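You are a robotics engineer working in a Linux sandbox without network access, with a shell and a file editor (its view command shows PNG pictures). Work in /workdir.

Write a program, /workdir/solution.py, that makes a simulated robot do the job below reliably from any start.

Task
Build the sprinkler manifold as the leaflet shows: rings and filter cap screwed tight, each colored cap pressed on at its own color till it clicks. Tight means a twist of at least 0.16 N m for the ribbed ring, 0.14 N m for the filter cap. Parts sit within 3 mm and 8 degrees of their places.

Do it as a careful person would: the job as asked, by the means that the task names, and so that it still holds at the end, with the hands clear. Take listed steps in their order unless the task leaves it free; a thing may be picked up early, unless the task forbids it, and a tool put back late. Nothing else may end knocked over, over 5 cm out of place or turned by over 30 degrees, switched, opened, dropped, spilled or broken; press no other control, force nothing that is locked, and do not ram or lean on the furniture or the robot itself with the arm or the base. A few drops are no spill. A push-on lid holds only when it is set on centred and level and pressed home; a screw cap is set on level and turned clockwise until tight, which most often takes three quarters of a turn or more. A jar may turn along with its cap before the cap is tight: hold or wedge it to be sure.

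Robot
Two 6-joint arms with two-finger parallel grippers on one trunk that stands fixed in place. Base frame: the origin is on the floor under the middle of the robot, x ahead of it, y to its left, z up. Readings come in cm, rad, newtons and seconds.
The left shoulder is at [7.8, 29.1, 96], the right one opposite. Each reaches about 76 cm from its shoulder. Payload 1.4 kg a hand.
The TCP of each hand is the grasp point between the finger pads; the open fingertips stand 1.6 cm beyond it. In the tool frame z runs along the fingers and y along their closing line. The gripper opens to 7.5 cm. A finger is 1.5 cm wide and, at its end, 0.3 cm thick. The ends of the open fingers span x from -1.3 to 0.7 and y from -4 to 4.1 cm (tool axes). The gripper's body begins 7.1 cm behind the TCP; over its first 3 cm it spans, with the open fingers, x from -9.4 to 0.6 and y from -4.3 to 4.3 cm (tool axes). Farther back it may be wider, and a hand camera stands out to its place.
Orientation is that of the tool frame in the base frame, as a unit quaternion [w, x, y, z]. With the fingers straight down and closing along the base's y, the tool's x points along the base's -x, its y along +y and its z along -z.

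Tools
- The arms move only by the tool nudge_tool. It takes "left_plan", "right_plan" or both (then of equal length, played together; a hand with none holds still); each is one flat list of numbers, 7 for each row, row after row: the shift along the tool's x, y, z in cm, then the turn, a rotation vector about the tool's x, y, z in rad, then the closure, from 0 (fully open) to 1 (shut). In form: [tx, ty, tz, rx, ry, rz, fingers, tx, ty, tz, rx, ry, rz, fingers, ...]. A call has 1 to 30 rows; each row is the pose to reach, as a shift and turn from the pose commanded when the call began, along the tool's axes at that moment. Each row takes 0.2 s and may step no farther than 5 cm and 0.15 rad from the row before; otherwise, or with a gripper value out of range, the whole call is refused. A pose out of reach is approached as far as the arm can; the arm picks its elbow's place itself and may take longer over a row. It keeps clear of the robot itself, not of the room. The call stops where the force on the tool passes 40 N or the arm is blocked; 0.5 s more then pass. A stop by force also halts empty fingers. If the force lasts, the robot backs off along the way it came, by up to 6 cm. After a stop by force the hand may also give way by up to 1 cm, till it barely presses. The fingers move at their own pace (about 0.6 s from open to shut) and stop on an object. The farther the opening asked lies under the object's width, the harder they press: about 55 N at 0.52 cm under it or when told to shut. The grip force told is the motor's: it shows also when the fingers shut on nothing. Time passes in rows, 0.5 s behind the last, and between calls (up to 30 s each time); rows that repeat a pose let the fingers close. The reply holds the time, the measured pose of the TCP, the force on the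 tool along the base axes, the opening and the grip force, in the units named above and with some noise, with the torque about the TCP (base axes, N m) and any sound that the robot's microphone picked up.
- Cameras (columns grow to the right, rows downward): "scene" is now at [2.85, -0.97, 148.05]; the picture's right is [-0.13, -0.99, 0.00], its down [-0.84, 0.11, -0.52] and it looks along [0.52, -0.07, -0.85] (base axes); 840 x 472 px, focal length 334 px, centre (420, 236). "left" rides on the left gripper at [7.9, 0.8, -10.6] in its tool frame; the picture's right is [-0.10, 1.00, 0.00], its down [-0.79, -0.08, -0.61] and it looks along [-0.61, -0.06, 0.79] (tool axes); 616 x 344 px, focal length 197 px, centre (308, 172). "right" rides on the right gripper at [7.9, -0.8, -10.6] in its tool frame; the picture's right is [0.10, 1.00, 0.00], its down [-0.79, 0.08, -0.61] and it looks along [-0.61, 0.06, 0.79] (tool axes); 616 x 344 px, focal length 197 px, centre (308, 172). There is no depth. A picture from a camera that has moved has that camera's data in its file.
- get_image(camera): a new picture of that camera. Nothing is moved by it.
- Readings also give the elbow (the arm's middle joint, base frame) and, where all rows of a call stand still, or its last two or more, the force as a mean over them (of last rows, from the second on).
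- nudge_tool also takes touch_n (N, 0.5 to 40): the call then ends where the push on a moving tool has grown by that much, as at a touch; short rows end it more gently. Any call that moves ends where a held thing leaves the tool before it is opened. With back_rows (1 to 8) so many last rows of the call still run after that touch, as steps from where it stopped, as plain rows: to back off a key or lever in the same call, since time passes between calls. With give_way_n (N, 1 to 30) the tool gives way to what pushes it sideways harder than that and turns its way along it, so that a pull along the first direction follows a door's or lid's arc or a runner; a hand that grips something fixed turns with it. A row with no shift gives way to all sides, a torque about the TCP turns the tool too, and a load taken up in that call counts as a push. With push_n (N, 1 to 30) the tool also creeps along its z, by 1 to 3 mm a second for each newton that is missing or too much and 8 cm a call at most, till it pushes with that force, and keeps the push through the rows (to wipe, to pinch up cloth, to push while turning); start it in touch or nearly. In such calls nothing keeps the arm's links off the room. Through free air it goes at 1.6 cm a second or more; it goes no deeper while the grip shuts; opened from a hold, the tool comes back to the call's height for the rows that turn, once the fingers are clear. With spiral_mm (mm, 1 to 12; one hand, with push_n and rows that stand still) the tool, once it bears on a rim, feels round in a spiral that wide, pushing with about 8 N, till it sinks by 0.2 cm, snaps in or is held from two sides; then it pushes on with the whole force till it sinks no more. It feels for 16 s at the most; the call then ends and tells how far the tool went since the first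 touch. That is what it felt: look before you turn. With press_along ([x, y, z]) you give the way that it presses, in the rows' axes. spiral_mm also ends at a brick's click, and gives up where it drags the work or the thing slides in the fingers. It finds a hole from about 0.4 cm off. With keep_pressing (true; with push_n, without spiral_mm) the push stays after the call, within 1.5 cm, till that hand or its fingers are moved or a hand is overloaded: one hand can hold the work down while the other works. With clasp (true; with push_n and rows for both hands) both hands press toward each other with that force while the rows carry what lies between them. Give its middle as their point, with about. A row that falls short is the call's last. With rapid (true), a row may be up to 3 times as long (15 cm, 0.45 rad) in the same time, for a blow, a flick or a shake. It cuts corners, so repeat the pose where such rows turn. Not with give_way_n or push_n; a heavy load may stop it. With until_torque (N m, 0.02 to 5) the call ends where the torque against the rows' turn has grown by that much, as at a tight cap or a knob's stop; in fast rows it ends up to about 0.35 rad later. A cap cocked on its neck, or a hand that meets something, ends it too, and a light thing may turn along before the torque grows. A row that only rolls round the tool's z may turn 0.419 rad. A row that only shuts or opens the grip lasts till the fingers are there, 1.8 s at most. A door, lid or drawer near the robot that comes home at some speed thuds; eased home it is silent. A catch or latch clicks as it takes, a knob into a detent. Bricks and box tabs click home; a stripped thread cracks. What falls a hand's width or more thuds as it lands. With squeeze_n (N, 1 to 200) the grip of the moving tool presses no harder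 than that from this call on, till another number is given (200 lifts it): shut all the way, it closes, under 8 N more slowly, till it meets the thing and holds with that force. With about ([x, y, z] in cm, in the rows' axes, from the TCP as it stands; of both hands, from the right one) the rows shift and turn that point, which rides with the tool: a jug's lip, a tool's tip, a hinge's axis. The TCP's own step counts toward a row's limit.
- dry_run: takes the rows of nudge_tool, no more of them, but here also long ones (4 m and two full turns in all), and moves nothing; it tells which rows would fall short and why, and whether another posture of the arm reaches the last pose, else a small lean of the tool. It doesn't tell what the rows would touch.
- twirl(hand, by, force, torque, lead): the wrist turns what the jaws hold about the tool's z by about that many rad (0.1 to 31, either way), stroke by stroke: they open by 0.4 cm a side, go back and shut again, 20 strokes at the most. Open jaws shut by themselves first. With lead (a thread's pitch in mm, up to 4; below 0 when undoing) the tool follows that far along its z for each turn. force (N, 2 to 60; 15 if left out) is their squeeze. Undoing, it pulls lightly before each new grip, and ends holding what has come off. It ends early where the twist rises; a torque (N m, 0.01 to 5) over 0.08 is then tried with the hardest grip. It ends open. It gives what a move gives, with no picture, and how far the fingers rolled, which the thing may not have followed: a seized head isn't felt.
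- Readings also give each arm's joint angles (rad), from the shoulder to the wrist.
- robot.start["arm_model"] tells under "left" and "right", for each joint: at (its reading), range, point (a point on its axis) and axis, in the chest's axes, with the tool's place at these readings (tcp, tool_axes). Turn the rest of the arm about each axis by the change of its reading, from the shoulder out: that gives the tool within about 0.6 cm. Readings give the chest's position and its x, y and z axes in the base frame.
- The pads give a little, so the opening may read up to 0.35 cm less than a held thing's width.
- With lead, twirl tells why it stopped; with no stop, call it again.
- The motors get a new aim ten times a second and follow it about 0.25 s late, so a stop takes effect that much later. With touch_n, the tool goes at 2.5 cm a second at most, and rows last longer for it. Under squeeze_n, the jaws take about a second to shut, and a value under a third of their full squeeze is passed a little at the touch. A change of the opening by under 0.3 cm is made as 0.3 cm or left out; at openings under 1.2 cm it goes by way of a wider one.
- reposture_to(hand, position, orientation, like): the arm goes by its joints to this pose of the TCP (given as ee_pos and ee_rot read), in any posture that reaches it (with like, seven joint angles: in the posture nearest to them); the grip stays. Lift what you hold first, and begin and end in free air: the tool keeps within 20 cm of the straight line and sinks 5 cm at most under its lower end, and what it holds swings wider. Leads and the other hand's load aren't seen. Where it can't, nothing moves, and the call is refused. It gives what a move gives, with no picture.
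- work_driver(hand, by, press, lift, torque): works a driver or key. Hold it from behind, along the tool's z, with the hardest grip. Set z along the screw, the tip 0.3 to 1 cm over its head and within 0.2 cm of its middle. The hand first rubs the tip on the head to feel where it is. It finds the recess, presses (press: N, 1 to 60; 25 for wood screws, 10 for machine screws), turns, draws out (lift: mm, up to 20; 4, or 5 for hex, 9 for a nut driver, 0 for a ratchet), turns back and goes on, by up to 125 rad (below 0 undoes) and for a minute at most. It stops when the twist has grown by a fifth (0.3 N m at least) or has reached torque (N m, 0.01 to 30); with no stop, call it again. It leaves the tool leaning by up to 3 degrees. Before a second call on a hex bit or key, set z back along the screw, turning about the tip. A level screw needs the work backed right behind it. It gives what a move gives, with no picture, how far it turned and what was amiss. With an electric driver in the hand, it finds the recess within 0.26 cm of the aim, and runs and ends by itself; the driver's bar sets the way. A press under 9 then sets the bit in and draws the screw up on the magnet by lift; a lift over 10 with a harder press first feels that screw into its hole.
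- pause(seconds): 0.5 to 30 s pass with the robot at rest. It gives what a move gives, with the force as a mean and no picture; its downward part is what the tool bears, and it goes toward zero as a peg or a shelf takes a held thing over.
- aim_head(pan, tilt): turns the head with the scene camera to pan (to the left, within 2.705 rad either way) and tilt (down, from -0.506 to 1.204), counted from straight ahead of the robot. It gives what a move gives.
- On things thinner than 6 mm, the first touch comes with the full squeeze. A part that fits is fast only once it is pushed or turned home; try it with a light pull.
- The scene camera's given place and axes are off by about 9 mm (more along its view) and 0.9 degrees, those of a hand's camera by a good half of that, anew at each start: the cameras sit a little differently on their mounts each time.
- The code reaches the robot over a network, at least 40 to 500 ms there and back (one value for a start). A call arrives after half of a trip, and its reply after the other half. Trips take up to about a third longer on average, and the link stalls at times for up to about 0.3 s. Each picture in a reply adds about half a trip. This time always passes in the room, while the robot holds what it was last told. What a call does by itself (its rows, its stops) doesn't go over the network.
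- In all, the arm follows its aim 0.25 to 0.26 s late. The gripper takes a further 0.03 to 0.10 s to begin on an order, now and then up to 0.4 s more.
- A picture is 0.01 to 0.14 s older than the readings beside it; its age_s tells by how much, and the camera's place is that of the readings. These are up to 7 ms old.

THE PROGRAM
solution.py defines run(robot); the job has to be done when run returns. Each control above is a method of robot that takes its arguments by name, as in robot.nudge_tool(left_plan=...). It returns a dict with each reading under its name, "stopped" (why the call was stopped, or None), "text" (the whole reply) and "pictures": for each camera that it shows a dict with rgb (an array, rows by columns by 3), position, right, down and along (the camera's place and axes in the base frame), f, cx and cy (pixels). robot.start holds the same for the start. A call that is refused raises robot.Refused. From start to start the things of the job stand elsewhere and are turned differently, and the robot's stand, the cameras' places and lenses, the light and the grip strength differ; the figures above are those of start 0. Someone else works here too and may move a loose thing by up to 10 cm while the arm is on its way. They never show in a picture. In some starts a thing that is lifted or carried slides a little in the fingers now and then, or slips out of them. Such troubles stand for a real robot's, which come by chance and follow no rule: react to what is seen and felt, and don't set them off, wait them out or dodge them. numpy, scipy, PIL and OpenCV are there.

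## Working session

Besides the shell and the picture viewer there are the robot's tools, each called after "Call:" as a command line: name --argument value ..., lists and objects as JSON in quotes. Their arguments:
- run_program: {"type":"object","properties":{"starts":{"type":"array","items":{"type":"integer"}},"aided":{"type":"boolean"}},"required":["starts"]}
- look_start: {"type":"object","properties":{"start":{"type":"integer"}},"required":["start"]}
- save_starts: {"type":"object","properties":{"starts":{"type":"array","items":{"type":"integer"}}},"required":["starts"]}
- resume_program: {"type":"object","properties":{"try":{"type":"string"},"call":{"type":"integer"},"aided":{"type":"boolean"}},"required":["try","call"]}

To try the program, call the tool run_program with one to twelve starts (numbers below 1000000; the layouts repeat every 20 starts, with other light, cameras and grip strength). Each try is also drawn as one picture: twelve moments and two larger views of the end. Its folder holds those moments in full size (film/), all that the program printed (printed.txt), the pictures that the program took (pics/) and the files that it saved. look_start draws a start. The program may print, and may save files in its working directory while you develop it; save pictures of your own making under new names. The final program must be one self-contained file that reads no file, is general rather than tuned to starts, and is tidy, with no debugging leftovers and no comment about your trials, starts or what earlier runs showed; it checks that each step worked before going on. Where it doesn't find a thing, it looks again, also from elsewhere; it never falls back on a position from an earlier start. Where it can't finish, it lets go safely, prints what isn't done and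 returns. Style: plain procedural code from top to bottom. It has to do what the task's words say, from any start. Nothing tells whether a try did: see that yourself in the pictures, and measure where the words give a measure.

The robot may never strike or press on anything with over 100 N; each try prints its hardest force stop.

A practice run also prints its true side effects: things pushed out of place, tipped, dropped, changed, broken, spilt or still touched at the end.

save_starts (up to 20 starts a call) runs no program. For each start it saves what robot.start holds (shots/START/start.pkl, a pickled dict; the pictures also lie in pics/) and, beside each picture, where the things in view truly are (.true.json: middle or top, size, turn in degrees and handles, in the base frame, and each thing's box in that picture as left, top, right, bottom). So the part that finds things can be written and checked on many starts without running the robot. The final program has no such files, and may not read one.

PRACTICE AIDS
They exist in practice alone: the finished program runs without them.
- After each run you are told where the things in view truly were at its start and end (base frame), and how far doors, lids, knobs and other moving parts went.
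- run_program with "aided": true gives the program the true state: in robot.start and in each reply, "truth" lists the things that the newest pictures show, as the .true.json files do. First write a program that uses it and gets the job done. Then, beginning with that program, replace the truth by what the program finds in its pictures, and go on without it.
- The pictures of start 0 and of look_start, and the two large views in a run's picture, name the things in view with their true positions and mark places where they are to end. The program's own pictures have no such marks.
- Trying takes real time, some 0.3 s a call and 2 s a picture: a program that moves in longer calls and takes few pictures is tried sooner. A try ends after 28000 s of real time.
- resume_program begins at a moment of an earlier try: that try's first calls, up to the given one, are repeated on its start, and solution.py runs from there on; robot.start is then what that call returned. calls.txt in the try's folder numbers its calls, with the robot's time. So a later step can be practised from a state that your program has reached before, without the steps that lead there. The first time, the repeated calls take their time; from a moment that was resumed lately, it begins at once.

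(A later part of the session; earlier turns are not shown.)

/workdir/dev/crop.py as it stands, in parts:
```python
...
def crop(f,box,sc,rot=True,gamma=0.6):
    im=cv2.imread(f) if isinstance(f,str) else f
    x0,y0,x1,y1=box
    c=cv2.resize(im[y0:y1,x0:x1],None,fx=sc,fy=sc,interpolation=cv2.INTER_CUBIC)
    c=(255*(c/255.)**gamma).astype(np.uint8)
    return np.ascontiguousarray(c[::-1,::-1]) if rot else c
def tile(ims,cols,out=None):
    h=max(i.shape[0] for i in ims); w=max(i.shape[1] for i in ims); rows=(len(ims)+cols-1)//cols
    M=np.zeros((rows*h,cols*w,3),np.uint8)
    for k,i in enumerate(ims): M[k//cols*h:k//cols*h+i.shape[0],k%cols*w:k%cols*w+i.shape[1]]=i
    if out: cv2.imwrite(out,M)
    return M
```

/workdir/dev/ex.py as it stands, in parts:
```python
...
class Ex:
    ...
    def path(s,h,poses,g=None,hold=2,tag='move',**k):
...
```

```bash
cd /workdir; cat src/20_vision.py; cat dev/kin.py
```

```text
# ---------------------------------------------------------------- pictures and the model

def make_view(picture):
    """A picture with its camera: C is its place, the columns of R are right, down and along."""
    u, _, v = np.linalg.svd(np.array([picture["right"], picture["down"], picture["along"]]).T)
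    rgb = np.asarray(picture["rgb"], np.float32)
    return SimpleNamespace(rgb=rgb, f=picture["f"], centre=np.array([picture["cx"], picture["cy"]]),
                           C=np.array(picture["position"], float), R=u @ v,
                           hidden=np.zeros(rgb.shape[:2], np.uint8))


def project(view, points):
    local = (np.asarray(points) - view.C) @ view.R
    return local[..., :2] / np.maximum(local[..., 2:], 0.5) * view.f + view.centre


def rays(view, pixels):
    return unit(np.c_[(pixels - view.centre) / view.f, np.ones(len(pixels))] @ view.R.T)


def in_sight(view, pixels, margin=4):
    height, width = view.hidden.shape
    inside = ((pixels > margin) & (pixels < [width - margin, height - margin])).all(-1)
    at = np.where(inside[..., None], pixels, 0).astype(int)
    return inside & (view.hidden[at[..., 1], at[..., 0]] == 0)


def cast(origin, directions, tubes, boxes):
    """Distance (1000 where only the table is met) and expected colour along rays."""
    axis, length, outer, inner = tubes[:, 3:6], tubes[:, 6], tubes[:, 7], tubes[:, 8]
    w = origin - tubes[:, :3]
    wa, da = (w * axis).sum(1), directions @ axis.T
    a, b, c = 1 - da * da + 1e-12, directions @ w.T - wa * da, (w * w).sum(1) - wa * wa
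    with np.errstate(invalid="ignore", divide="ignore"):
        walls = [(-b - np.sqrt(b * b - a * (c - outer ** 2))) / a, (-b + np.sqrt(b * b - a * (c - inner ** 2))) / a]
        hits = [np.where((t > 0) & (np.abs(wa + t * da - length / 2) < length / 2), t, 1e3) for t in walls]
        t = (np.where(wa > length, length, 0) - wa) / da
        radial = c + 2 * b * t + a * t * t
        hits.append(np.where((t > 0) & (radial < outer ** 2) & (radial >= inner ** 2), t, 1e3))
    hits = np.hstack(hits)
    n, first = np.arange(len(directions)), hits.argmin(1)
    t = hits[n, first]
    face, k = np.divmod(first, len(tubes))
    upward = np.clip((w[k, 2] + t * directions[:, 2] - (wa[k] + t * da[n, k]) * axis[k, 2]) / outer[k], -1, 1)
    light = np.choose(face, [0.68 + 0.32 * upward, 0.4, 0.68 + 0.32 * np.abs(axis[k, 2])])
    rgb = np.where(t[:, None] < 1e3, tubes[k, 9:] * light[:, None], WOOD)
    for box in boxes:
        with np.errstate(divide="ignore"):
            low, high = (box[:3] - origin) / directions, (box[3:6] - origin) / directions
        near = np.minimum(low, high)
        entry = near.max(1)
        hit = (entry > 0) & (entry < np.maximum(low, high).min(1)) & (entry < t)
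        t[hit] = entry[hit]
        rgb[hit] = box[6:] * np.where(near[hit].argmax(1) == 2, 1, 0.55)[:, None]
    return t, rgb


def outline(view, tubes, boxes, gap):
    """Points, about gap pixels apart, and tangents on all rims, contours and box edges."""
    scale = view.f / gap / np.linalg.norm(tubes[:, :3] + tubes[:, 3:6] * tubes[:, 6:7] / 2 - view.C, axis=1)
    sizes = tubes[:, [7, 7, 8, 8, 6, 6]] * [6.3, 6.3, 6.3, 6.3, 1, 1]
    counts = np.minimum(np.ceil(sizes * scale[:, None] - 0.2), 90).astype(int).ravel()
    which = np.repeat(np.arange(len(counts)), counts)
    share = ((np.arange(len(which)) - (np.cumsum(counts) - counts)[which] + 0.5) / counts[which])[:, None]
    t, edge = tubes[which // 6], (which % 6)[:, None]
    axis, w = t[:, 3:6], view.C - t[:, :3]
    w = w - (w * axis).sum(1, keepdims=True) * axis
    distance = np.linalg.norm(w, axis=1, keepdims=True)
    e1, e2 = w / distance, cross(axis, w / distance)
    radius = np.where(edge // 2 == 1, t[:, 8:9], t[:, 7:8])
    angle = np.where(edge >= 4, np.arccos(np.minimum(radius / distance, 1)) * (9 - 2 * edge), 2 * np.pi * share)
    points = [t[:, :3] + axis * t[:, 6:7] * np.where(edge >= 4, share, edge % 2)
              + radius * (e1 * np.cos(angle) + e2 * np.sin(angle))]
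    tangents = [np.where(edge >= 4, axis, e2 * np.cos(angle) - e1 * np.sin(angle))]
    for box in boxes:
        size = box[3:6] - box[:3]
        scale = view.f / gap / np.linalg.norm(box[:3] + size / 2 - view.C)
        for along, side, level in grid([0, 1], [0, 1], [1, 0] if size[2] > 0.2 else [1]):
            count = int(min(size[along] * scale, 50)) + 1
            shares = np.tile([side, side, float(level)], (count, 1))
            shares[:, along] = (np.arange(count) + 0.5) / count
            points.append(box[:3] + shares * size)
            tangents.append(np.tile(np.eye(3)[along], (count, 1)))
    return np.vstack(points), np.vstack(tangents)


def normals_of(view, points, tangents):
    return unit(project(view, points + 0.01 * tangents) - project(view, points) + 1e-12)[:, ::-1] * [1, -1]


def clear_edges(view, points, tangents, tubes, boxes):
    """Those of the points that should show as plain edges, with normal and colour step."""
    keep = in_sight(view, project(view, points)) & ((points - view.C) @ view.R[:, 2] > 2)
    points, tangents = points[keep], tangents[keep]
    keep = cast(view.C, unit(points - view.C), tubes, boxes)[0] > np.linalg.norm(points - view.C, axis=1) - 0.08
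    points, normals = points[keep], normals_of(view, points[keep], tangents[keep])
    pixels = project(view, points)
    a, b, c, d = (cast(view.C, rays(view, pixels + k * normals), tubes, boxes)[1] for k in (-1.6, -0.3, 0.3, 1.6))
    size = np.linalg.norm(c - b, axis=1)
    keep = (size > 14) & (np.linalg.norm(a - b, axis=1) + np.linalg.norm(d - c, axis=1) < 0.5 * size)
    return points[keep], normals[keep], (c - b)[keep]


def match_edges(view, points, normals, steps, reach):
    """The pixel of the best fitting edge along each normal, and its weight."""
    pixels = project(view, points)
    if len(points) == 0:
        return pixels, np.zeros(0)
    offsets = np.arange(-reach - 1, reach + 1.01, 0.5)
    profile = 0
    for k in (-1.2, 0, 1.2):
        at = ((pixels + k * normals[:, ::-1] * [1, -1] - 0.5)[:, None] + offsets[:, None] * normals[:, None])
        profile = profile + cv2.remap(view.rgb, at.astype(np.float32), None, cv2.INTER_CUBIC,
                                      borderMode=cv2.BORDER_REPLICATE) / 3
    change = profile[:, 2:] - profile[:, :-2]
    slope = (change * unit(steps)[:, None]).sum(2)
    slope *= np.clip(slope / (np.linalg.norm(change, axis=2) + 1e-6), 0, 1) ** 2
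    share = slope[:, 1:-1] / np.linalg.norm(steps, axis=1)[:, None]
    peak = (slope[:, 1:-1] >= slope[:, 2:]) & (slope[:, 1:-1] > slope[:, :-2])
    score = peak * np.minimum(share, 0.6 + 0.1 * share) * np.exp(-0.5 * (offsets[2:-2] / reach) ** 2)
    n, k = np.arange(len(points)), score.argmax(1) + 1
    a, b, c = slope[n, k - 1], slope[n, k], slope[n, k + 1]
    offset = offsets[k + 1] + 0.25 * np.clip((a - c) / np.minimum(a - 2 * b + c, -1e-6), -1, 1)
    weight = np.where((score.max(1) > 0.08) & (b > 3), np.clip(b / 20, 0.2, 1), 0)
    return pixels + offset[:, None] * normals, weight


def fit_motion(view, find_edges, pivot, prior, reaches):
    """Shifts and turns (about pivot) a model until its edges lie on those of the picture.

    find_edges(move) gives the edges of the model as moved; prior is the information matrix of
    shift and turn. Returns the motion, its information, and how many edges and what share fit.
    """
    motion, information, errors, weight = np.zeros(6), np.zeros((6, 6)), np.zeros(0), np.zeros(0)
    for reach in reaches:
        points, normals, steps = find_edges(motion)
        found, weight = match_edges(view, points, normals, steps, reach)
        levers = (points - pivot - motion[:3]) @ turn(motion[3:])
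        for _ in range(5):
            arms = levers @ turn(motion[3:]).T
            points = pivot + motion[:3] + arms
            errors = ((project(view, points) - found) * normals).sum(1)
            local = (points - view.C) @ view.R
            slope = np.c_[normals, -(normals * local[:, :2]).sum(1) / local[:, 2]] * view.f / local[:, 2:] @ view.R.T
            jacobian = np.c_[slope, cross(arms, slope)]
            trust = weight / (1 + (errors / (0.3 * reach)) ** 2) ** 2 / (0.4 * reach) ** 2
            information = jacobian.T @ (jacobian * trust[:, None])
            motion = motion - np.linalg.solve(information + prior, jacobian.T @ (trust * errors) + prior @ motion)
    count = int(((np.abs(errors) < 0.9) & (weight > 0)).sum())
    return SimpleNamespace(motion=motion, information=information, count=count, share=count / max(len(errors), 1))


def spread(shift, angle):
    """The information matrix of a motion that is known to within these sizes."""
    return np.diag(np.r_[np.broadcast_to(shift, 3), np.broadcast_to(angle, 3)] ** -2.0)


def carried(view, motion, pivot):
    """The view that sees the unmoved model as this view sees the moved one."""
    back = turn(motion[3:]).T
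    return SimpleNamespace(**{**vars(view), "C": pivot + back @ (view.C - pivot - motion[:3]), "R": back @ view.R})


def fit_camera(view, tubes, pivot, prior, reaches):
    """Sets the view's camera to where the board fits the picture."""
    def find_edges(motion):
        other = carried(view, motion, pivot)
        points, normals, steps = clear_edges(other, *outline(other, tubes, BOARD_BOXES, 4), tubes, BOARD_BOXES)
        return pivot + motion[:3] + (points - pivot) @ turn(motion[3:]).T, normals, steps

    fit = fit_motion(view, find_edges, pivot, prior, reaches)
    vars(view).update(vars(carried(view, fit.motion, pivot)))
    return fit


def tones(rgb):
    """Brightness and two colour differences, in which the light's strength is a mere offset."""
    return np.log(rgb + 25.0) @ np.array([[0.3, 1.4, -1.2], [0.5, 0, 2.4], [0.2, -1.4, -1.2]], np.float32)


def coarse_fit(view, motions, blur):
    """Of these motions of the board, takes the one at which its colours best match the picture."""
    spots = grid(np.arange(-13, 13, 1.3), np.arange(-21, 21.1, 1.3), [2.0])
    spots = spots[in_sight(view, project(view, spots))]
    directions = unit(spots - view.C)
    distance, rgb = cast(view.C, directions, BOARD_TUBES, BOARD_BOXES)
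    points = view.C + directions * np.minimum(distance, -view.C[2] / directions[:, 2])[:, None]
    expected, picture = tones(rgb), cv2.GaussianBlur(tones(view.rgb), (0, 0), blur)
    expected = expected - expected.mean(0)
    scores = []
    for chunk in np.array_split(motions, len(motions) // 400 + 1):
        pixels = project(view, points @ Rotation.from_rotvec(chunk[:, 3:]).as_matrix().transpose(0, 2, 1) + chunk[:, None, :3])
        seen = cv2.remap(picture, (pixels - 0.5).astype(np.float32), None, cv2.INTER_NEAREST, borderMode=cv2.BORDER_REPLICATE)
        seen = (seen - seen.mean(1, keepdims=True)) * in_sight(view, pixels, 0)[..., None]
        scores.append((seen * expected).sum((1, 2)) / np.sqrt((seen ** 2).sum((1, 2)) * (expected ** 2).sum() + 1e-6))
    best = np.concatenate(scores).argmax()
    vars(view).update(vars(carried(view, motions[best], np.zeros(3))))


def find_board(view):
    """Looks for the board all over the table; leaves the head's view in the board's frame."""
    view.C = view.C - [55, -10, 74]
    for size, angle, blur in ((2.0, 0.12, 3.0), (0.5, 0.03, 1.2)):
        counts = (10, 17, 5) if size > 1 else (4, 4, 4)
        x, y, yaw = grid(*(np.arange(-n, n + 1) for n in counts)).T
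        coarse_fit(view, np.c_[x * size, y * size, 0 * x, 0 * x, 0 * x, yaw * angle], blur)
    return fit_camera(view, BOARD_TUBES, np.zeros(3), spread(2.0, (0.015, 0.015, 0.05)), (4, 3, 2, 2))


import numpy as np, pickle, time
from scipy.spatial.transform import Rotation as Rot
def quat(q): return Rot.from_quat([q[1],q[2],q[3],q[0]]).as_matrix()
def rx(a): c,s=np.cos(a),np.sin(a); return np.array([[1,0,0],[0,c,-s],[0,s,c]])
def ry(a): c,s=np.cos(a),np.sin(a); return np.array([[c,0,s],[0,1,0],[-s,0,c]])
def rz(a): c,s=np.cos(a),np.sin(a); return np.array([[c,-s,0],[s,c,0],[0,0,1]])
def rv(R): return Rot.from_matrix(R).as_rotvec()
def vr(v): return Rot.from_rotvec(v).as_matrix()
DOWN=np.diag([-1.,1,-1])
SG={'left':-1,'right':1}
BASE={'left':np.array([6.,30,96]),'right':np.array([6.,-30,96])}
# q: yaw (ccw), shoulder, elbow, wrist pitch, wrist yaw (0 straight), roll (ccw about tool z)
def canon(h,j):
    s=SG[h]
    return np.array([s*j[0],j[1],j[3],j[4],s*(j[5]-np.pi/2),s*j[6]])
def fk(h,q,frames=False):
    R=rz(q[0]); p=BASE[h].copy(); ax=[np.array([0,0,1.])]; pt=[p.copy()]
    p=p+R@[2,0,0]; ax.append(R[:,1]); pt.append(p)
    R=R@ry(q[1]); p=p+R@[0,0,26.4]; ax.append(R[:,1]); pt.append(p)
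    R=R@ry(q[2]); p=p+R@[-6,0,24.5]; ax.append(R[:,1]); pt.append(p)
    R=R@ry(q[3]); p=p+R@[0,0,7.4]; ax.append(R[:,0]); pt.append(p)
    R=R@rx(q[4]); ax.append(R[:,2]); pt.append(p)
    R=R@rz(q[5]); p=p+R@[4.4,0,16.62]
    if frames: return p,R,np.array(ax),np.array(pt)
    return p,R
def jac(h,q):
    p,R,ax,pt=fk(h,q,True)
    return np.vstack([np.cross(ax,p-pt).T,ax.T])
def ik(h,p,R):
    w=np.array(p)-R@[4.4,0,16.62]-BASE[h]
    q1=np.arctan2(w[1],w[0])
    M=rz(-q1)@R
    q5=-np.arcsin(np.clip(M[1,2],-1,1)); pit=np.arctan2(M[0,2],M[2,2])%(2*np.pi); q6=np.arctan2(M[1,0],M[1,1])
    u=np.hypot(w[0],w[1])-2-7.4*np.sin(pit); z=w[2]-7.4*np.cos(pit)
    L2=np.hypot(6,24.5); off=np.arctan2(6,24.5)
    c=(u*u+z*z-26.4**2-L2**2)/(2*26.4*L2)
    if abs(c)>1: return None
    e=np.arccos(c)
    q2=np.arctan2(u,z)-np.arctan2(L2*np.sin(e),26.4+L2*np.cos(e)); q3=e+off
    return np.array([q1,q2,q3,pit-q2-q3,q5,q6])
def pose(r,h): return np.array(r[h+'_ee_pos']),quat(r[h+'_ee_rot'])
def tool(az,tilt,roll=0): return rz(az)@ry(-tilt)@DOWN@rz(roll)
```

```bash
cd /workdir; cat dev/ex.py; cat dev/kcal.py; cat dev/crop.py; cat mm.py; cat solution.py
```

```text
from kin import *
np.set_printoptions(precision=3,suppress=True,linewidth=200)
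class Ex:
    def __init__(s,robot):
        s.r=robot; s.log=[('start',None,robot.start)]; s.last=robot.start
        s.cmd={h:pose(robot.start,h) for h in('left','right')}; s.g={'left':0.,'right':0.}; s.t0=time.time()
    def rec(s,k,rep,extra=None):
        s.log.append((k,dict(cmd=dict(s.cmd),extra=extra,wall=time.time()-s.t0),rep))
        if 't' in rep: s.last=rep
        return rep
    def path(s,h,poses,g=None,hold=2,tag='move',**k):
        if g is not None: s.g[h]=g
        poses=list(poses)+[poses[-1]]*hold
        while poses:
            ch,poses=poses[:30],poses[30:]
            p0,R0=s.cmd[h]; rows=[]
            for p,R in ch: rows+=list(R0.T@(p-p0))+list(rv(R0.T@R))+[s.g[h]]
            rep=s.r.nudge_tool(**{h+'_plan':[float(x) for x in rows]},**k)
            s.cmd[h]=ch[-1]; s.rec(tag,rep,h)
            if rep['stopped'] or 'reach' in rep['text']: print('!!',rep['stopped'],[l for l in rep['text'].split('\n') if 'reach' in l]); break
        return rep
    def go(s,h,p,R,step=3,**k):
        p0,R0=s.cmd[h]; p=np.array(p,float); r=rv(R0.T@R)
        n=int(max(1,np.ceil(np.linalg.norm(p-p0)/step),np.ceil(np.linalg.norm(r)/0.12)))
        return s.path(h,[(p0+(p-p0)*i/n,R0@vr(r*i/n)) for i in range(1,n+1)],**k)
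    def goq(s,h,q,**k):
        q0=ik(h,*s.cmd[h]); n=int(max(1,np.ceil(np.abs(q-q0).max()/0.06)))
        return s.path(h,[fk(h,q0+(q-q0)*i/n) for i in range(1,n+1)],**k)
    def repost(s,h,p,R):
        x,y,z,w=Rot.from_matrix(R).as_quat()
        rep=s.r.reposture_to(hand=h,position=[float(a) for a in p],orientation=[float(w),float(x),float(y),float(z)])
        s.cmd[h]=(np.array(p,float),R); return s.rec('repost',rep,h)
    def pic(s,c):
        rep=s.r.get_image(camera=c); rep['state']={k:v for k,v in s.last.items() if k not in('pictures','truth')}
        return s.rec('pic',rep,c)
    def save(s): pickle.dump(s.log,open('log.pkl','wb')); print('wall',time.time()-s.t0)
import sys; sys.path.insert(0,'/workdir/dev')
from board import *
from scipy.optimize import least_squares
np.set_printoptions(precision=2,suppress=True,linewidth=200)
def gtorque(h,q):
    p,R,ax,pt=fk(h,q,True)
    ms=[(1.5,(pt[1]+pt[2])/2,2),(1.0,(pt[2]+pt[3])/2,3),(0.45,pt[4],4),(0.4,pt[4]+R[:,2]*2,5),(0.55,p+R@[-3.5,0,-9],6)]
    return np.array([sum(ax[j]@np.cross(c-pt[j],[0,0,-0.0981*m]) for m,c,n in ms if j<n) for j in range(6)])
if __name__=='__main__':
  g,views=pickle.load(open('/workdir/dev/ba3.pkl','rb'))
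  O=np.array([g['Ox'],g['Oy'],74.])
  for h in('right','left'):
    V=[v for v in views if v['c']==h]; D=[]
    for v in V:
        p,R=pose(v['r']['state'],h); C,Rc=camof(v['p']); D.append((p,R,C,Rc))
    mt=np.array([R.T@(C-p) for p,R,C,Rc in D]); mr=Rot.from_matrix([R.T@Rc for p,R,C,Rc in D]); print(h,mt.mean(0),mt.std(0),np.round(mr.mean().as_matrix(),4).tolist(), np.degrees((mr*mr.mean().inv()).as_rotvec().std(0)))
    mt=mt.mean(0); mr=mr.mean().as_matrix()
    Q=[ik(h,C-Rc@mr.T@mt,Rc@mr.T) for p,R,C,Rc in D]
    def f(x,show=False):
        o=[]
        for q,v in zip(Q,V):
            p,R=fk(h,q+x[:6]+x[12:18]*gtorque(h,q)); C=p+R@(mt+x[6:9]); Rc=R@vr(x[9:12])@mr
            e=np.r_[v['C']+O+x[18:21]-C,rv(v['R']@Rc.T)]
            tcp=e[:3]+np.cross(e[3:],p-C)
            if show: print(q,gtorque(h,q)[1:],'|',tcp*10,np.degrees(e[3:]))
            o.append(np.r_[tcp/0.1,e[3:]/0.004])
        return np.r_[np.ravel(o),x[:6]/0.04,x[6:9]/0.4,x[9:12]/0.01,x[12:18]/0.02,x[18:21]/0.1]
    s=least_squares(f,np.zeros(21),loss='soft_l1'); f(s.x,True); x=s.x
    print('dq',np.degrees(x[:6]),'mount',x[6:9],np.degrees(x[9:12]),'comp deg/Nm',np.degrees(x[12:18]),x[18:])
import cv2, numpy as np, sys
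def crop(f,box,sc,rot=True,gamma=0.6):
    im=cv2.imread(f) if isinstance(f,str) else f
    x0,y0,x1,y1=box
    c=cv2.resize(im[y0:y1,x0:x1],None,fx=sc,fy=sc,interpolation=cv2.INTER_CUBIC)
    c=(255*(c/255.)**gamma).astype(np.uint8)
    return np.ascontiguousarray(c[::-1,::-1]) if rot else c
def tile(ims,cols,out=None):
    h=max(i.shape[0] for i in ims); w=max(i.shape[1] for i in ims); rows=(len(ims)+cols-1)//cols
    M=np.zeros((rows*h,cols*w,3),np.uint8)
    for k,i in enumerate(ims): M[k//cols*h:k//cols*h+i.shape[0],k%cols*w:k%cols*w+i.shape[1]]=i
    if out: cv2.imwrite(out,M)
    return M
import sys, cv2, numpy as np
def mont(files, out, cols=2, sc=1.0):
    ims=[cv2.imread(f) for f in files]
    ims=[cv2.resize(i,None,fx=sc,fy=sc,interpolation=cv2.INTER_CUBIC) for i in ims]
    h=max(i.shape[0] for i in ims); w=max(i.shape[1] for i in ims)
    rows=(len(ims)+cols-1)//cols
    M=np.zeros((rows*h,cols*w,3),np.uint8)
    for k,i in enumerate(ims):
        cv2.putText(i,files[k].split('/')[-1],(3,14),0,0.5,(0,255,255),1)
        M[k//cols*h:k//cols*h+i.shape[0],k%cols*w:k%cols*w+i.shape[1]]=i
    cv2.imwrite(out,M)
if __name__=='__main__':
    mont(sys.argv[4:],sys.argv[1],int(sys.argv[2]),float(sys.argv[3]))
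import sys; sys.path.insert(0,'/workdir/dev')
from ex import *
def run(robot):
    e=Ex(robot)
    e.go('left',[16,48,100],tool(1.0,0))
    e.go('right',[10,-54,100],tool(-1.3,0)); e.pic('scene')
    # the right hand, close under the head camera
    e.go('right',[30,-30,105],tool(0,0))
    for p,R,g in [([30,-3,112],tool(1.2,np.pi/2,np.pi/2),0.),([30,-3,112],tool(1.2,np.pi/2,np.pi/2),1.),([30,-3,112],tool(1.2,np.pi/2,0),1.),([30,-3,112],tool(1.2,np.pi/2,0),0.),([30,-3,112],tool(1.2,np.pi/2,-np.pi/2),0.)]:
        p=np.array([33,14,124.]); print(ik('right',p,R))
        e.goq('right',ik('right',p,R),g=g,hold=5); e.pic('scene')
    e.goq('right',ik('right',np.array([30,-30,105.]),tool(0,0)))
    # how far does it stretch?
    for tilt in (30,55):
      for r in np.arange(-2,1.6,0.5)+{30:61.0,55:70.8}[tilt]:
        p=np.array([6+r*np.cos(-0.6),-30+r*np.sin(-0.6),82]); R=tool(-0.6,np.radians(tilt))
        if abs(r%1-0.0)<9 and e.cmd['right'][0][2]>100: e.go('right',p+[-4,3,8],R)
        rep=e.go('right',p,R); q=ik('right',p,R)
        pm,Rm=pose(rep,'right'); print(tilt,round(r,1),None if q is None else q[2],round(np.hypot(pm[0]-6,pm[1]+30),2),pm[2],round(np.degrees(np.arccos(-Rm[2,2])),1),rep['right_joint angles'][3],rep['right_ft_force'])
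    e.save()
```

View /workdir/start0/pics/000_scene.png

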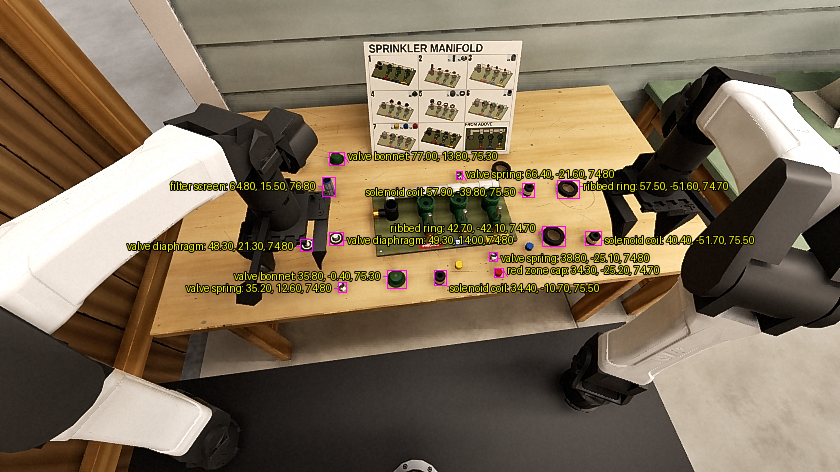

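```bash
cd /workdir; ls start0/pics runs/005_start0 runs/005_start0/pics runs/004_start0/pics shots/0 shots/0/pics; cat shots/0/pics/000_scene.true.json | head -c 1500; cat runs/006_start0/printed.txt | head -30
```

```text
runs/004_start0/pics:
000_left.json
000_left.png
000_right.json
000_right.png
000_scene.json
000_scene.png

runs/005_start0:
calls.txt
film
film.png
log.pkl
pics
printed.txt
solution.py

runs/005_start0/pics:
000_left.json
000_left.png
000_right.json
000_right.png
000_scene.json
000_scene.png
003_scene.json
003_scene.png
005_right.json
005_right.png
008_right.json
008_right.png
010_right.json
010_right.png
012_right.json
012_right.png
015_right.json
015_right.png
017_right.json
017_right.png
019_right.json
019_right.png
022_right.json
022_right.png
024_right.json
024_right.png
027_right.json
027_right.png
029_right.json
029_right.png
032_right.json
032_right.png
034_right.json
034_right.png
039_right.json
039_right.png
044_right.json
044_right.png
046_right.json
046_right.png
051_right.json
051_right.png
056_right.json
056_right.png
060_left.json
060_left.png
062_left.json
062_left.png
064_left.json
064_left.png
067_left.json
067_left.png
069_left.json
069_left.png
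072_left.json
072_left.png
074_left.json
074_left.png
080_left.json
080_left.png
081_scene.json
081_scene.png
083_left.json
083_left.png
084_scene.json
084_scene.png
087_left.json
087_left.png
088_scene.json
088_scene.png
090_right.json
090_right.png
092_right.json
092_right.png

shots/0:
pics
start.pkl

shots/0/pics:
000_left.json
000_left.png
000_left.true.json
000_right.json
000_right.png
000_right.true.json
000_scene.json
000_scene.png
000_scene.true.json

start0/pics:
000_left.json
000_left.png
000_right.json
000_right.png
000_scene.json
000_scene.png
{"time_s": 0.0, "things": [{"name": "valve diaphragm", "centre": [48.3, 21.3, 74.8], "size": [3.6, 3.6, 1.6], "yaw": 151.0, "tilt": 0, "foot_top_z": [74.0, 75.6], "box": [300, 239, 312, 251]}, {"name": "valve spring", "centre": [35.2, 12.6, 74.8], "size": [1.7, 1.7, 1.6], "yaw": 22.0, "tilt": 0, "foot_top_z": [74.0, 75.6], "box": [338, 282, 346, 292]}, {"name": "valve bonnet", "centre": [35.8, -0.4, 75.3], "size": [4.5, 4.5, 2.6], "yaw": 65.0, "tilt": 0, "foot_top_z": [74.0, 76.5], "box": [387, 270, 406, 288]}, {"name": "solenoid coil", "centre": [34.4, -10.7, 75.5], "size": [2.7, 2.7, 3.0], "yaw": 156.0, "tilt": 0, "foot_top_z": [74.0, 77.0], "box": [434, 270, 446, 285]}, {"name": "valve diaphragm", "centre": [49.3, 14.0, 74.8], "size": [3.6, 3.6, 1.6], "yaw": -108.0, "tilt": 0, "foot_top_z": [74.0, 75.6], "box": [329, 232, 343, 245]}, {"name": "valve spring", "centre": [66.4, -21.6, 74.8], "size": [1.7, 1.7, 1.6], "yaw": 136.0, "tilt": 0, "foot_top_z": [74.0, 75.6], "box": [456, 171, 462, 179]}, {"name": "valve bonnet", "centre": [77.0, 25.1, 75.3], "size": [4.5, 4.5, 2.6], "yaw": -143.0, "tilt": 0, "foot_top_z": [74.0, 76.5]}, {"name": "solenoid coil", "centre": [40.4, -51.7, 75.5], "size": [2.7, 2.7, 3.0], "yaw": 127.0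, "tilt": 0, "foot_top_z": [74.0, 77.0], "box": [585, 231, 601, 245]}, {"name": "valve diaphragm", "centre": [58.6, 28.9, 74.8], "size": [3.6, 3.6, 1.6], "yaw": -154.0, "tilt": 0, "foot_top_z": [74.0, 75.6]}, {"name": "valve spring", "centre": [38.8, -25.1, !! None ['right hand out of reach, approached as far as the arm can: row 8 (row 8: joint 4 at its end (1 is at the shoulder); short by 2.9 cm and 0.122 rad)']
[ 0.821  0.084  1.66  -0.173 -0.379  1.571]
[ 0.821  0.084  1.66  -0.173 -0.379  1.571]
[ 0.936  0.057  1.512  0.002 -0.264 -0.   ]
[ 0.936  0.057  1.512  0.002 -0.264 -0.   ]
[ 1.06  -0.002  1.75  -0.177 -0.14  -1.571]
30 59.0 0.798872818050973 55.04 80.25 30.1 1.236 [-1.4, 3.2, 1.2]
30 59.5 0.7249596440861725 55.51 80.17 30.2 1.197 [0.1, -1.8, -0.5]
30 60.0 0.6378086086348356 56.07 80.28 30.5 1.159 [-1.2, 2.6, 0.3]
30 60.5 0.5255368672963117 56.59 80.25 30.5 1.115 [-1.2, 3.5, 0.8]
30 61.0 0.31069110538879313 57.04 80.32 30.4 1.07 [-1.7, 3.9, 0.6]
30 61.5 None 57.47 80.39 30.5 1.028 [-1.9, 3.4, 0.3]
30 62.0 None 58.04 80.33 30.5 0.972 [-1.3, 4.2, 0.3]
30 62.5 None 58.53 80.27 30.5 0.916 [-3.6, 4.6, 0.4]
55 68.8 0.7790015553129285 64.84 80.33 55.3 1.211 [0.8, 0.3, 1.1]
55 69.3 0.7007957786608657 65.28 80.29 55.4 1.18 [-1.4, 2.0, 1.5]
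55 69.8 0.6065909132126488 65.78 80.28 55.4 1.134 [-2.9, 4.0, 1.1]
55 70.3 0.47808191301247194 66.33 80.44 55.5 1.086 [-2.1, 3.4, 0.3]
55 70.8 None 66.92 80.48 55.5 1.028 [-1.6, 3.5, 0.2]
55 71.3 None 67.43 80.43 55.4 0.977 [-3.2, 3.7, 0.5]
55 71.8 None 67.95 80.5 55.4 0.916 [-3.2, 3.8, 0.7]
55 72.3 None 68.4 80.49 55.4 0.86 [-1.5, 3.7, 1.3]
wall 35.81931447982788
```

```bash
cd /workdir; python3 mm.py pics/m1.png 2 1.3 runs/005_start0/pics/008_right.png runs/005_start0/pics/024_right.png runs/005_start0/pics/046_right.png runs/005_start0/pics/092_right.png
```

```text
(no output)
```

View /workdir/pics/m1.png

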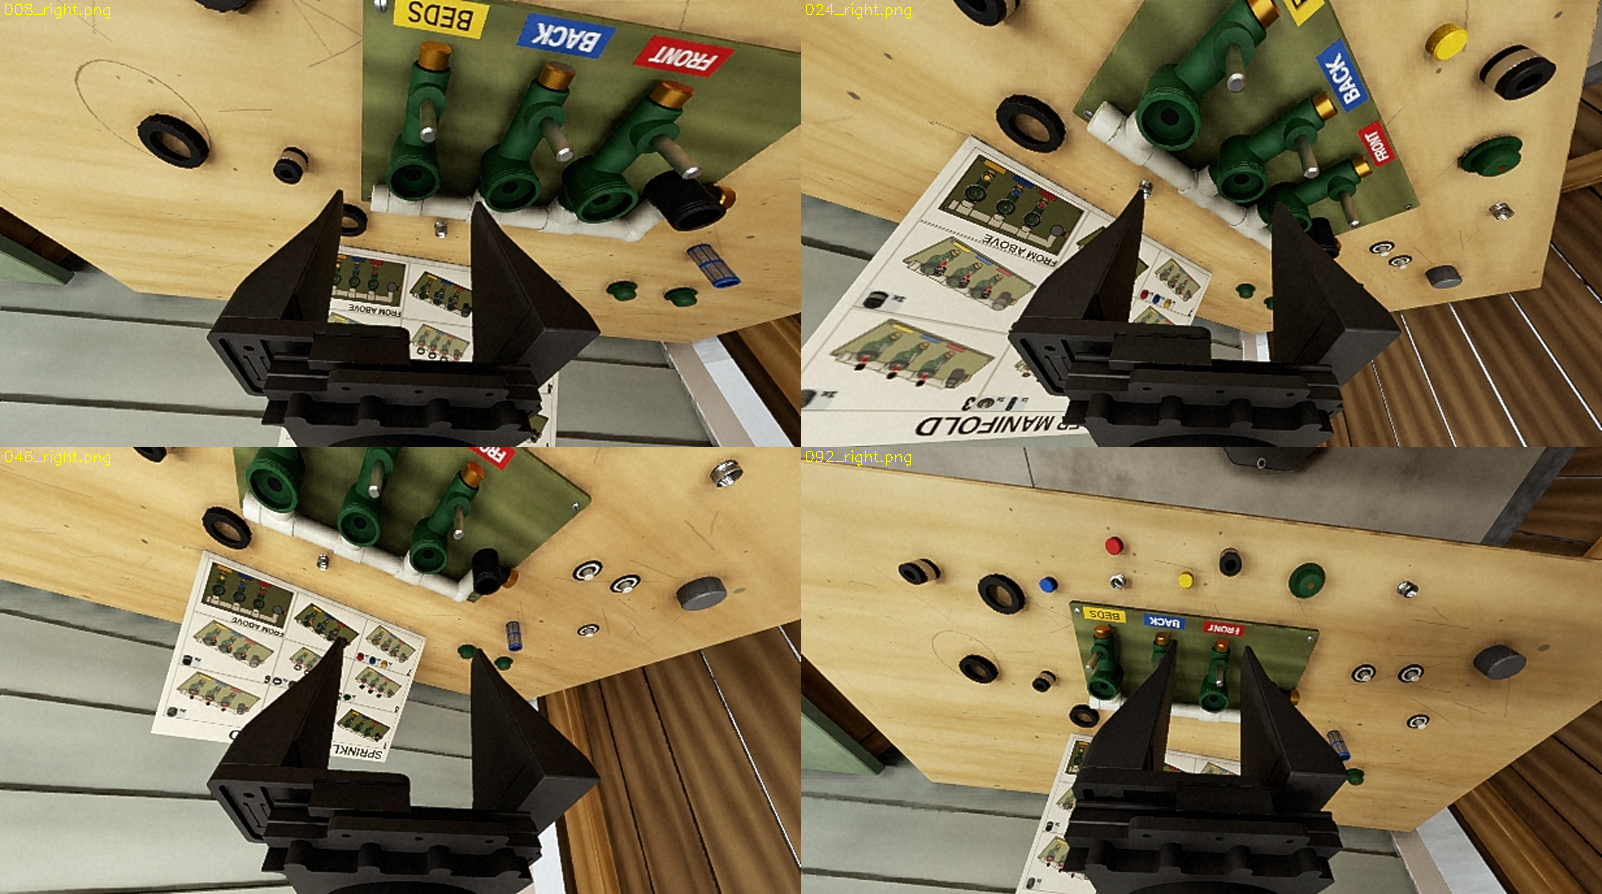

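```bash
cd /workdir; python3 - <<'E'
import pickle
L=pickle.load(open('runs/005_start0/log.pkl','rb'))
s=L[0][2]
print({k:(v if k not in('pictures','truth','arm_model','text') else '..') for k,v in s.items()})
p=s['pictures']['right']; print({k:v for k,v in p.items() if k!='rgb'}, p['rgb'].dtype)
print(L[1][2]['text'])
E
head -8 runs/005_start0/calls.txt | cut -c1-250; cat runs/005_start0/solution.py | head -40
```

```text
{'stopped': None, 'text': '..', 't': 0.0, 'left_ee_pos': [29.23, 16.23, 99.41], 'left_ee_rot': [0.0, 0.002, 1.0, 0.003], 'left_ft_force': [0.0, -0.8, -0.2], 'left_moment': [-0.01, 0.03, -0.01], 'left_opening': 7.5, 'left_finger_force': 0.0, 'left_joint angles': [0.466, 0.143, 0.0, 1.616, 1.386, 1.578, 0.463], 'left_elbow': [11.19, 27.39, 122.12], 'right_ee_pos': [27.35, -43.99, 99.26], 'right_ee_rot': [-0.001, 0.001, 1.0, -0.003], 'right_ft_force': [0.3, -0.1, -0.3], 'right_moment': [-0.02, -0.01, -0.01], 'right_opening': 7.5, 'right_finger_force': 0.1, 'right_joint angles': [-0.494, 0.079, 0.0, 1.695, 1.367, 1.578, -0.492], 'right_elbow': [9.62, -31.91, 122.31], 'chest position': [0.01, 0.01, 96.0], 'chest axes': [[1.0, -0.0002, 0.0], [0.0002, 1.0, 0.0], [0.0, 0.0, 1.0]], 'head pan, tilt': [-0.129, 1.019], 'truth': '..', 'pictures': '..', 'arm_model': '..'}
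{'position': array([ 19.41, -44.64, 109.83]), 'right': array([-0.0968,  0.9953, -0.0082]), 'down': array([0.7889, 0.0817, 0.609 ]), 'along': array([ 0.6067,  0.0525, -0.7932]), 'f': 197.3, 'cx': 308.0, 'cy': 172.0, 'age_s': 0.05} uint8
t: 3.2
left_ee_pos: [21.75, 47.98, 100.07]
left_ee_rot: [-0.003, -0.003, 1.0, 0.004]
left_ft_force: [-2.0, -1.4, -1.2]
left_mean force: [-1.82, -1.07, -1.28]
left_moment: [0.01, 0.01, 0.04]
left_opening: 7.5
left_finger_force: 0.1
left_joint angles: [-0.723, -0.007, 0.0, 1.751, 1.398, 1.581, -0.717]
left_elbow: [7.38, 31.21, 122.4]
right_ee_pos: [27.35, -44.0, 99.26]
right_ee_rot: [-0.001, 0.001, 1.0, -0.003]
right_ft_force: [0.1, -0.6, 0.0]
right_mean force: [0.04, -0.49, -0.43]
right_moment: [0.02, 0.02, -0.02]
right_opening: 7.5
right_finger_force: 0.1
right_joint angles: [-0.494, 0.079, 0.0, 1.695, 1.367, 1.578, -0.492]
right_elbow: [9.62, -31.91, 122.31]
left joints allow a turn about the tool's z of: [1.222, -2.967]
chest position: [0.01, 0.01, 96.0]
chest axes: [[1.0, 0.0, 0.0], [0.0, 1.0, 0.0], [0.0, 0.0, 1.0]]
head pan, tilt: [-0.129, 1.019]
1 3.2 s nudge_tool
2 4.9 s nudge_tool
3 5.1 s get_image
4 8.5 s nudge_tool
5 8.7 s get_image
6 10.5 s nudge_tool
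7 10.7 s get_image
8 12.5 s nudge_tool
import sys; sys.path.insert(0,'/workdir/dev')
from ex import *
def at(h,p,tilt,yaw=0,roll=0):
    az=np.arctan2(p[1]-BASE[h][1],p[0]-6)
    return np.array(p,float),tool(az+np.radians(yaw),np.radians(tilt),np.radians(roll))
def run(robot):
    e=Ex(robot); h='right'
    e.go('left',[22,48,100],DOWN)
    e.go('right',[22,-48,100],DOWN)
    e.pic('scene')
    for p,t,y,r in [([46,-30,95],20,0,0),([50,-28,88],15,0,0),([52,-20,88],20,0,0),([54,-11,88],25,0,0),([55,-2,88],30,0,0),([58,-6,89],35,0,0),([59,-18,89],30,0,0),([60,-28,89],30,0,0),
                    ([52,-25,89],20,35,0),([52,-15,89],25,-35,0),([50,-20,89],15,0,70),([50,-20,89],15,0,-70),([42,-15,90],30,0,0),([40,-15,84],35,0,0),([36,-20,92],20,0,0),([45,-15,100],30,0,0),([45,-33,86],25,40,0),([46,-20,87],0,0,0)]:
        P=at(h,p,t,y,r)
        if ik(h,*P) is None or ik(h,*P)[3]>1.45: print('skip',p); continue
        if p[2]<87 or e.cmd[h][0][2]<87: e.go(h,e.cmd[h][0]*[1,1,0]+[0,0,90],e.cmd[h][1],hold=0); e.go(h,P[0]*[1,1,0]+[0,0,90],P[1],hold=0)
        e.go(h,*P); e.pic(h)
    e.go('right',[22,-48,100],DOWN)
    h='left'
    for p,t,y,r in [([45,10,95],25,0,0),([53,0,88],30,0,0),([53,-8,89],40,0,0),([50,5,88],25,-30,0),([46,0,90],30,20,0),([40,-5,92],30,0,0),([50,10,89],15,0,60)]:
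        P=at(h,p,t,y,r)
        if ik(h,*P) is None or ik(h,*P)[3]>1.45: print('skip',p); continue
        e.go(h,*P); e.pic(h)
    # the hands look at each other
    e.go('left',[35,25,100],DOWN)
    e.go('left',[36,12,108],tool(-1.3,0.9))
    for roll in (0,1.3,-1.3):
        e.go('right',[34,-12,98],tool(0,0.0,roll)); e.pic('left'); e.pic('scene')
    e.go('right',[34,-12,98],tool(0,0.0,0),g=1.0); e.pic('right')
    e.go('right',[34,-12,98],tool(0,0.0,0),g=0.5); e.pic('right')
    e.save()
```

```bash
cd /workdir; ls runs/006_start0/pics | grep png; python3 - <<'E'
import sys; sys.path.insert(0,'dev')
from crop import *
import glob
fs=sorted(glob.glob('runs/006_start0/pics/*scene.png'))[2:]
tile([crop(f,(100,30,560,400),1.7,rot=False,gamma=0.45) for f in [fs[0],fs[3]]],2,'pics/m1.png')
E
```

```text
000_left.png
000_right.png
000_scene.png
004_scene.png
009_scene.png
011_scene.png
015_scene.png
017_scene.png
021_scene.png
```

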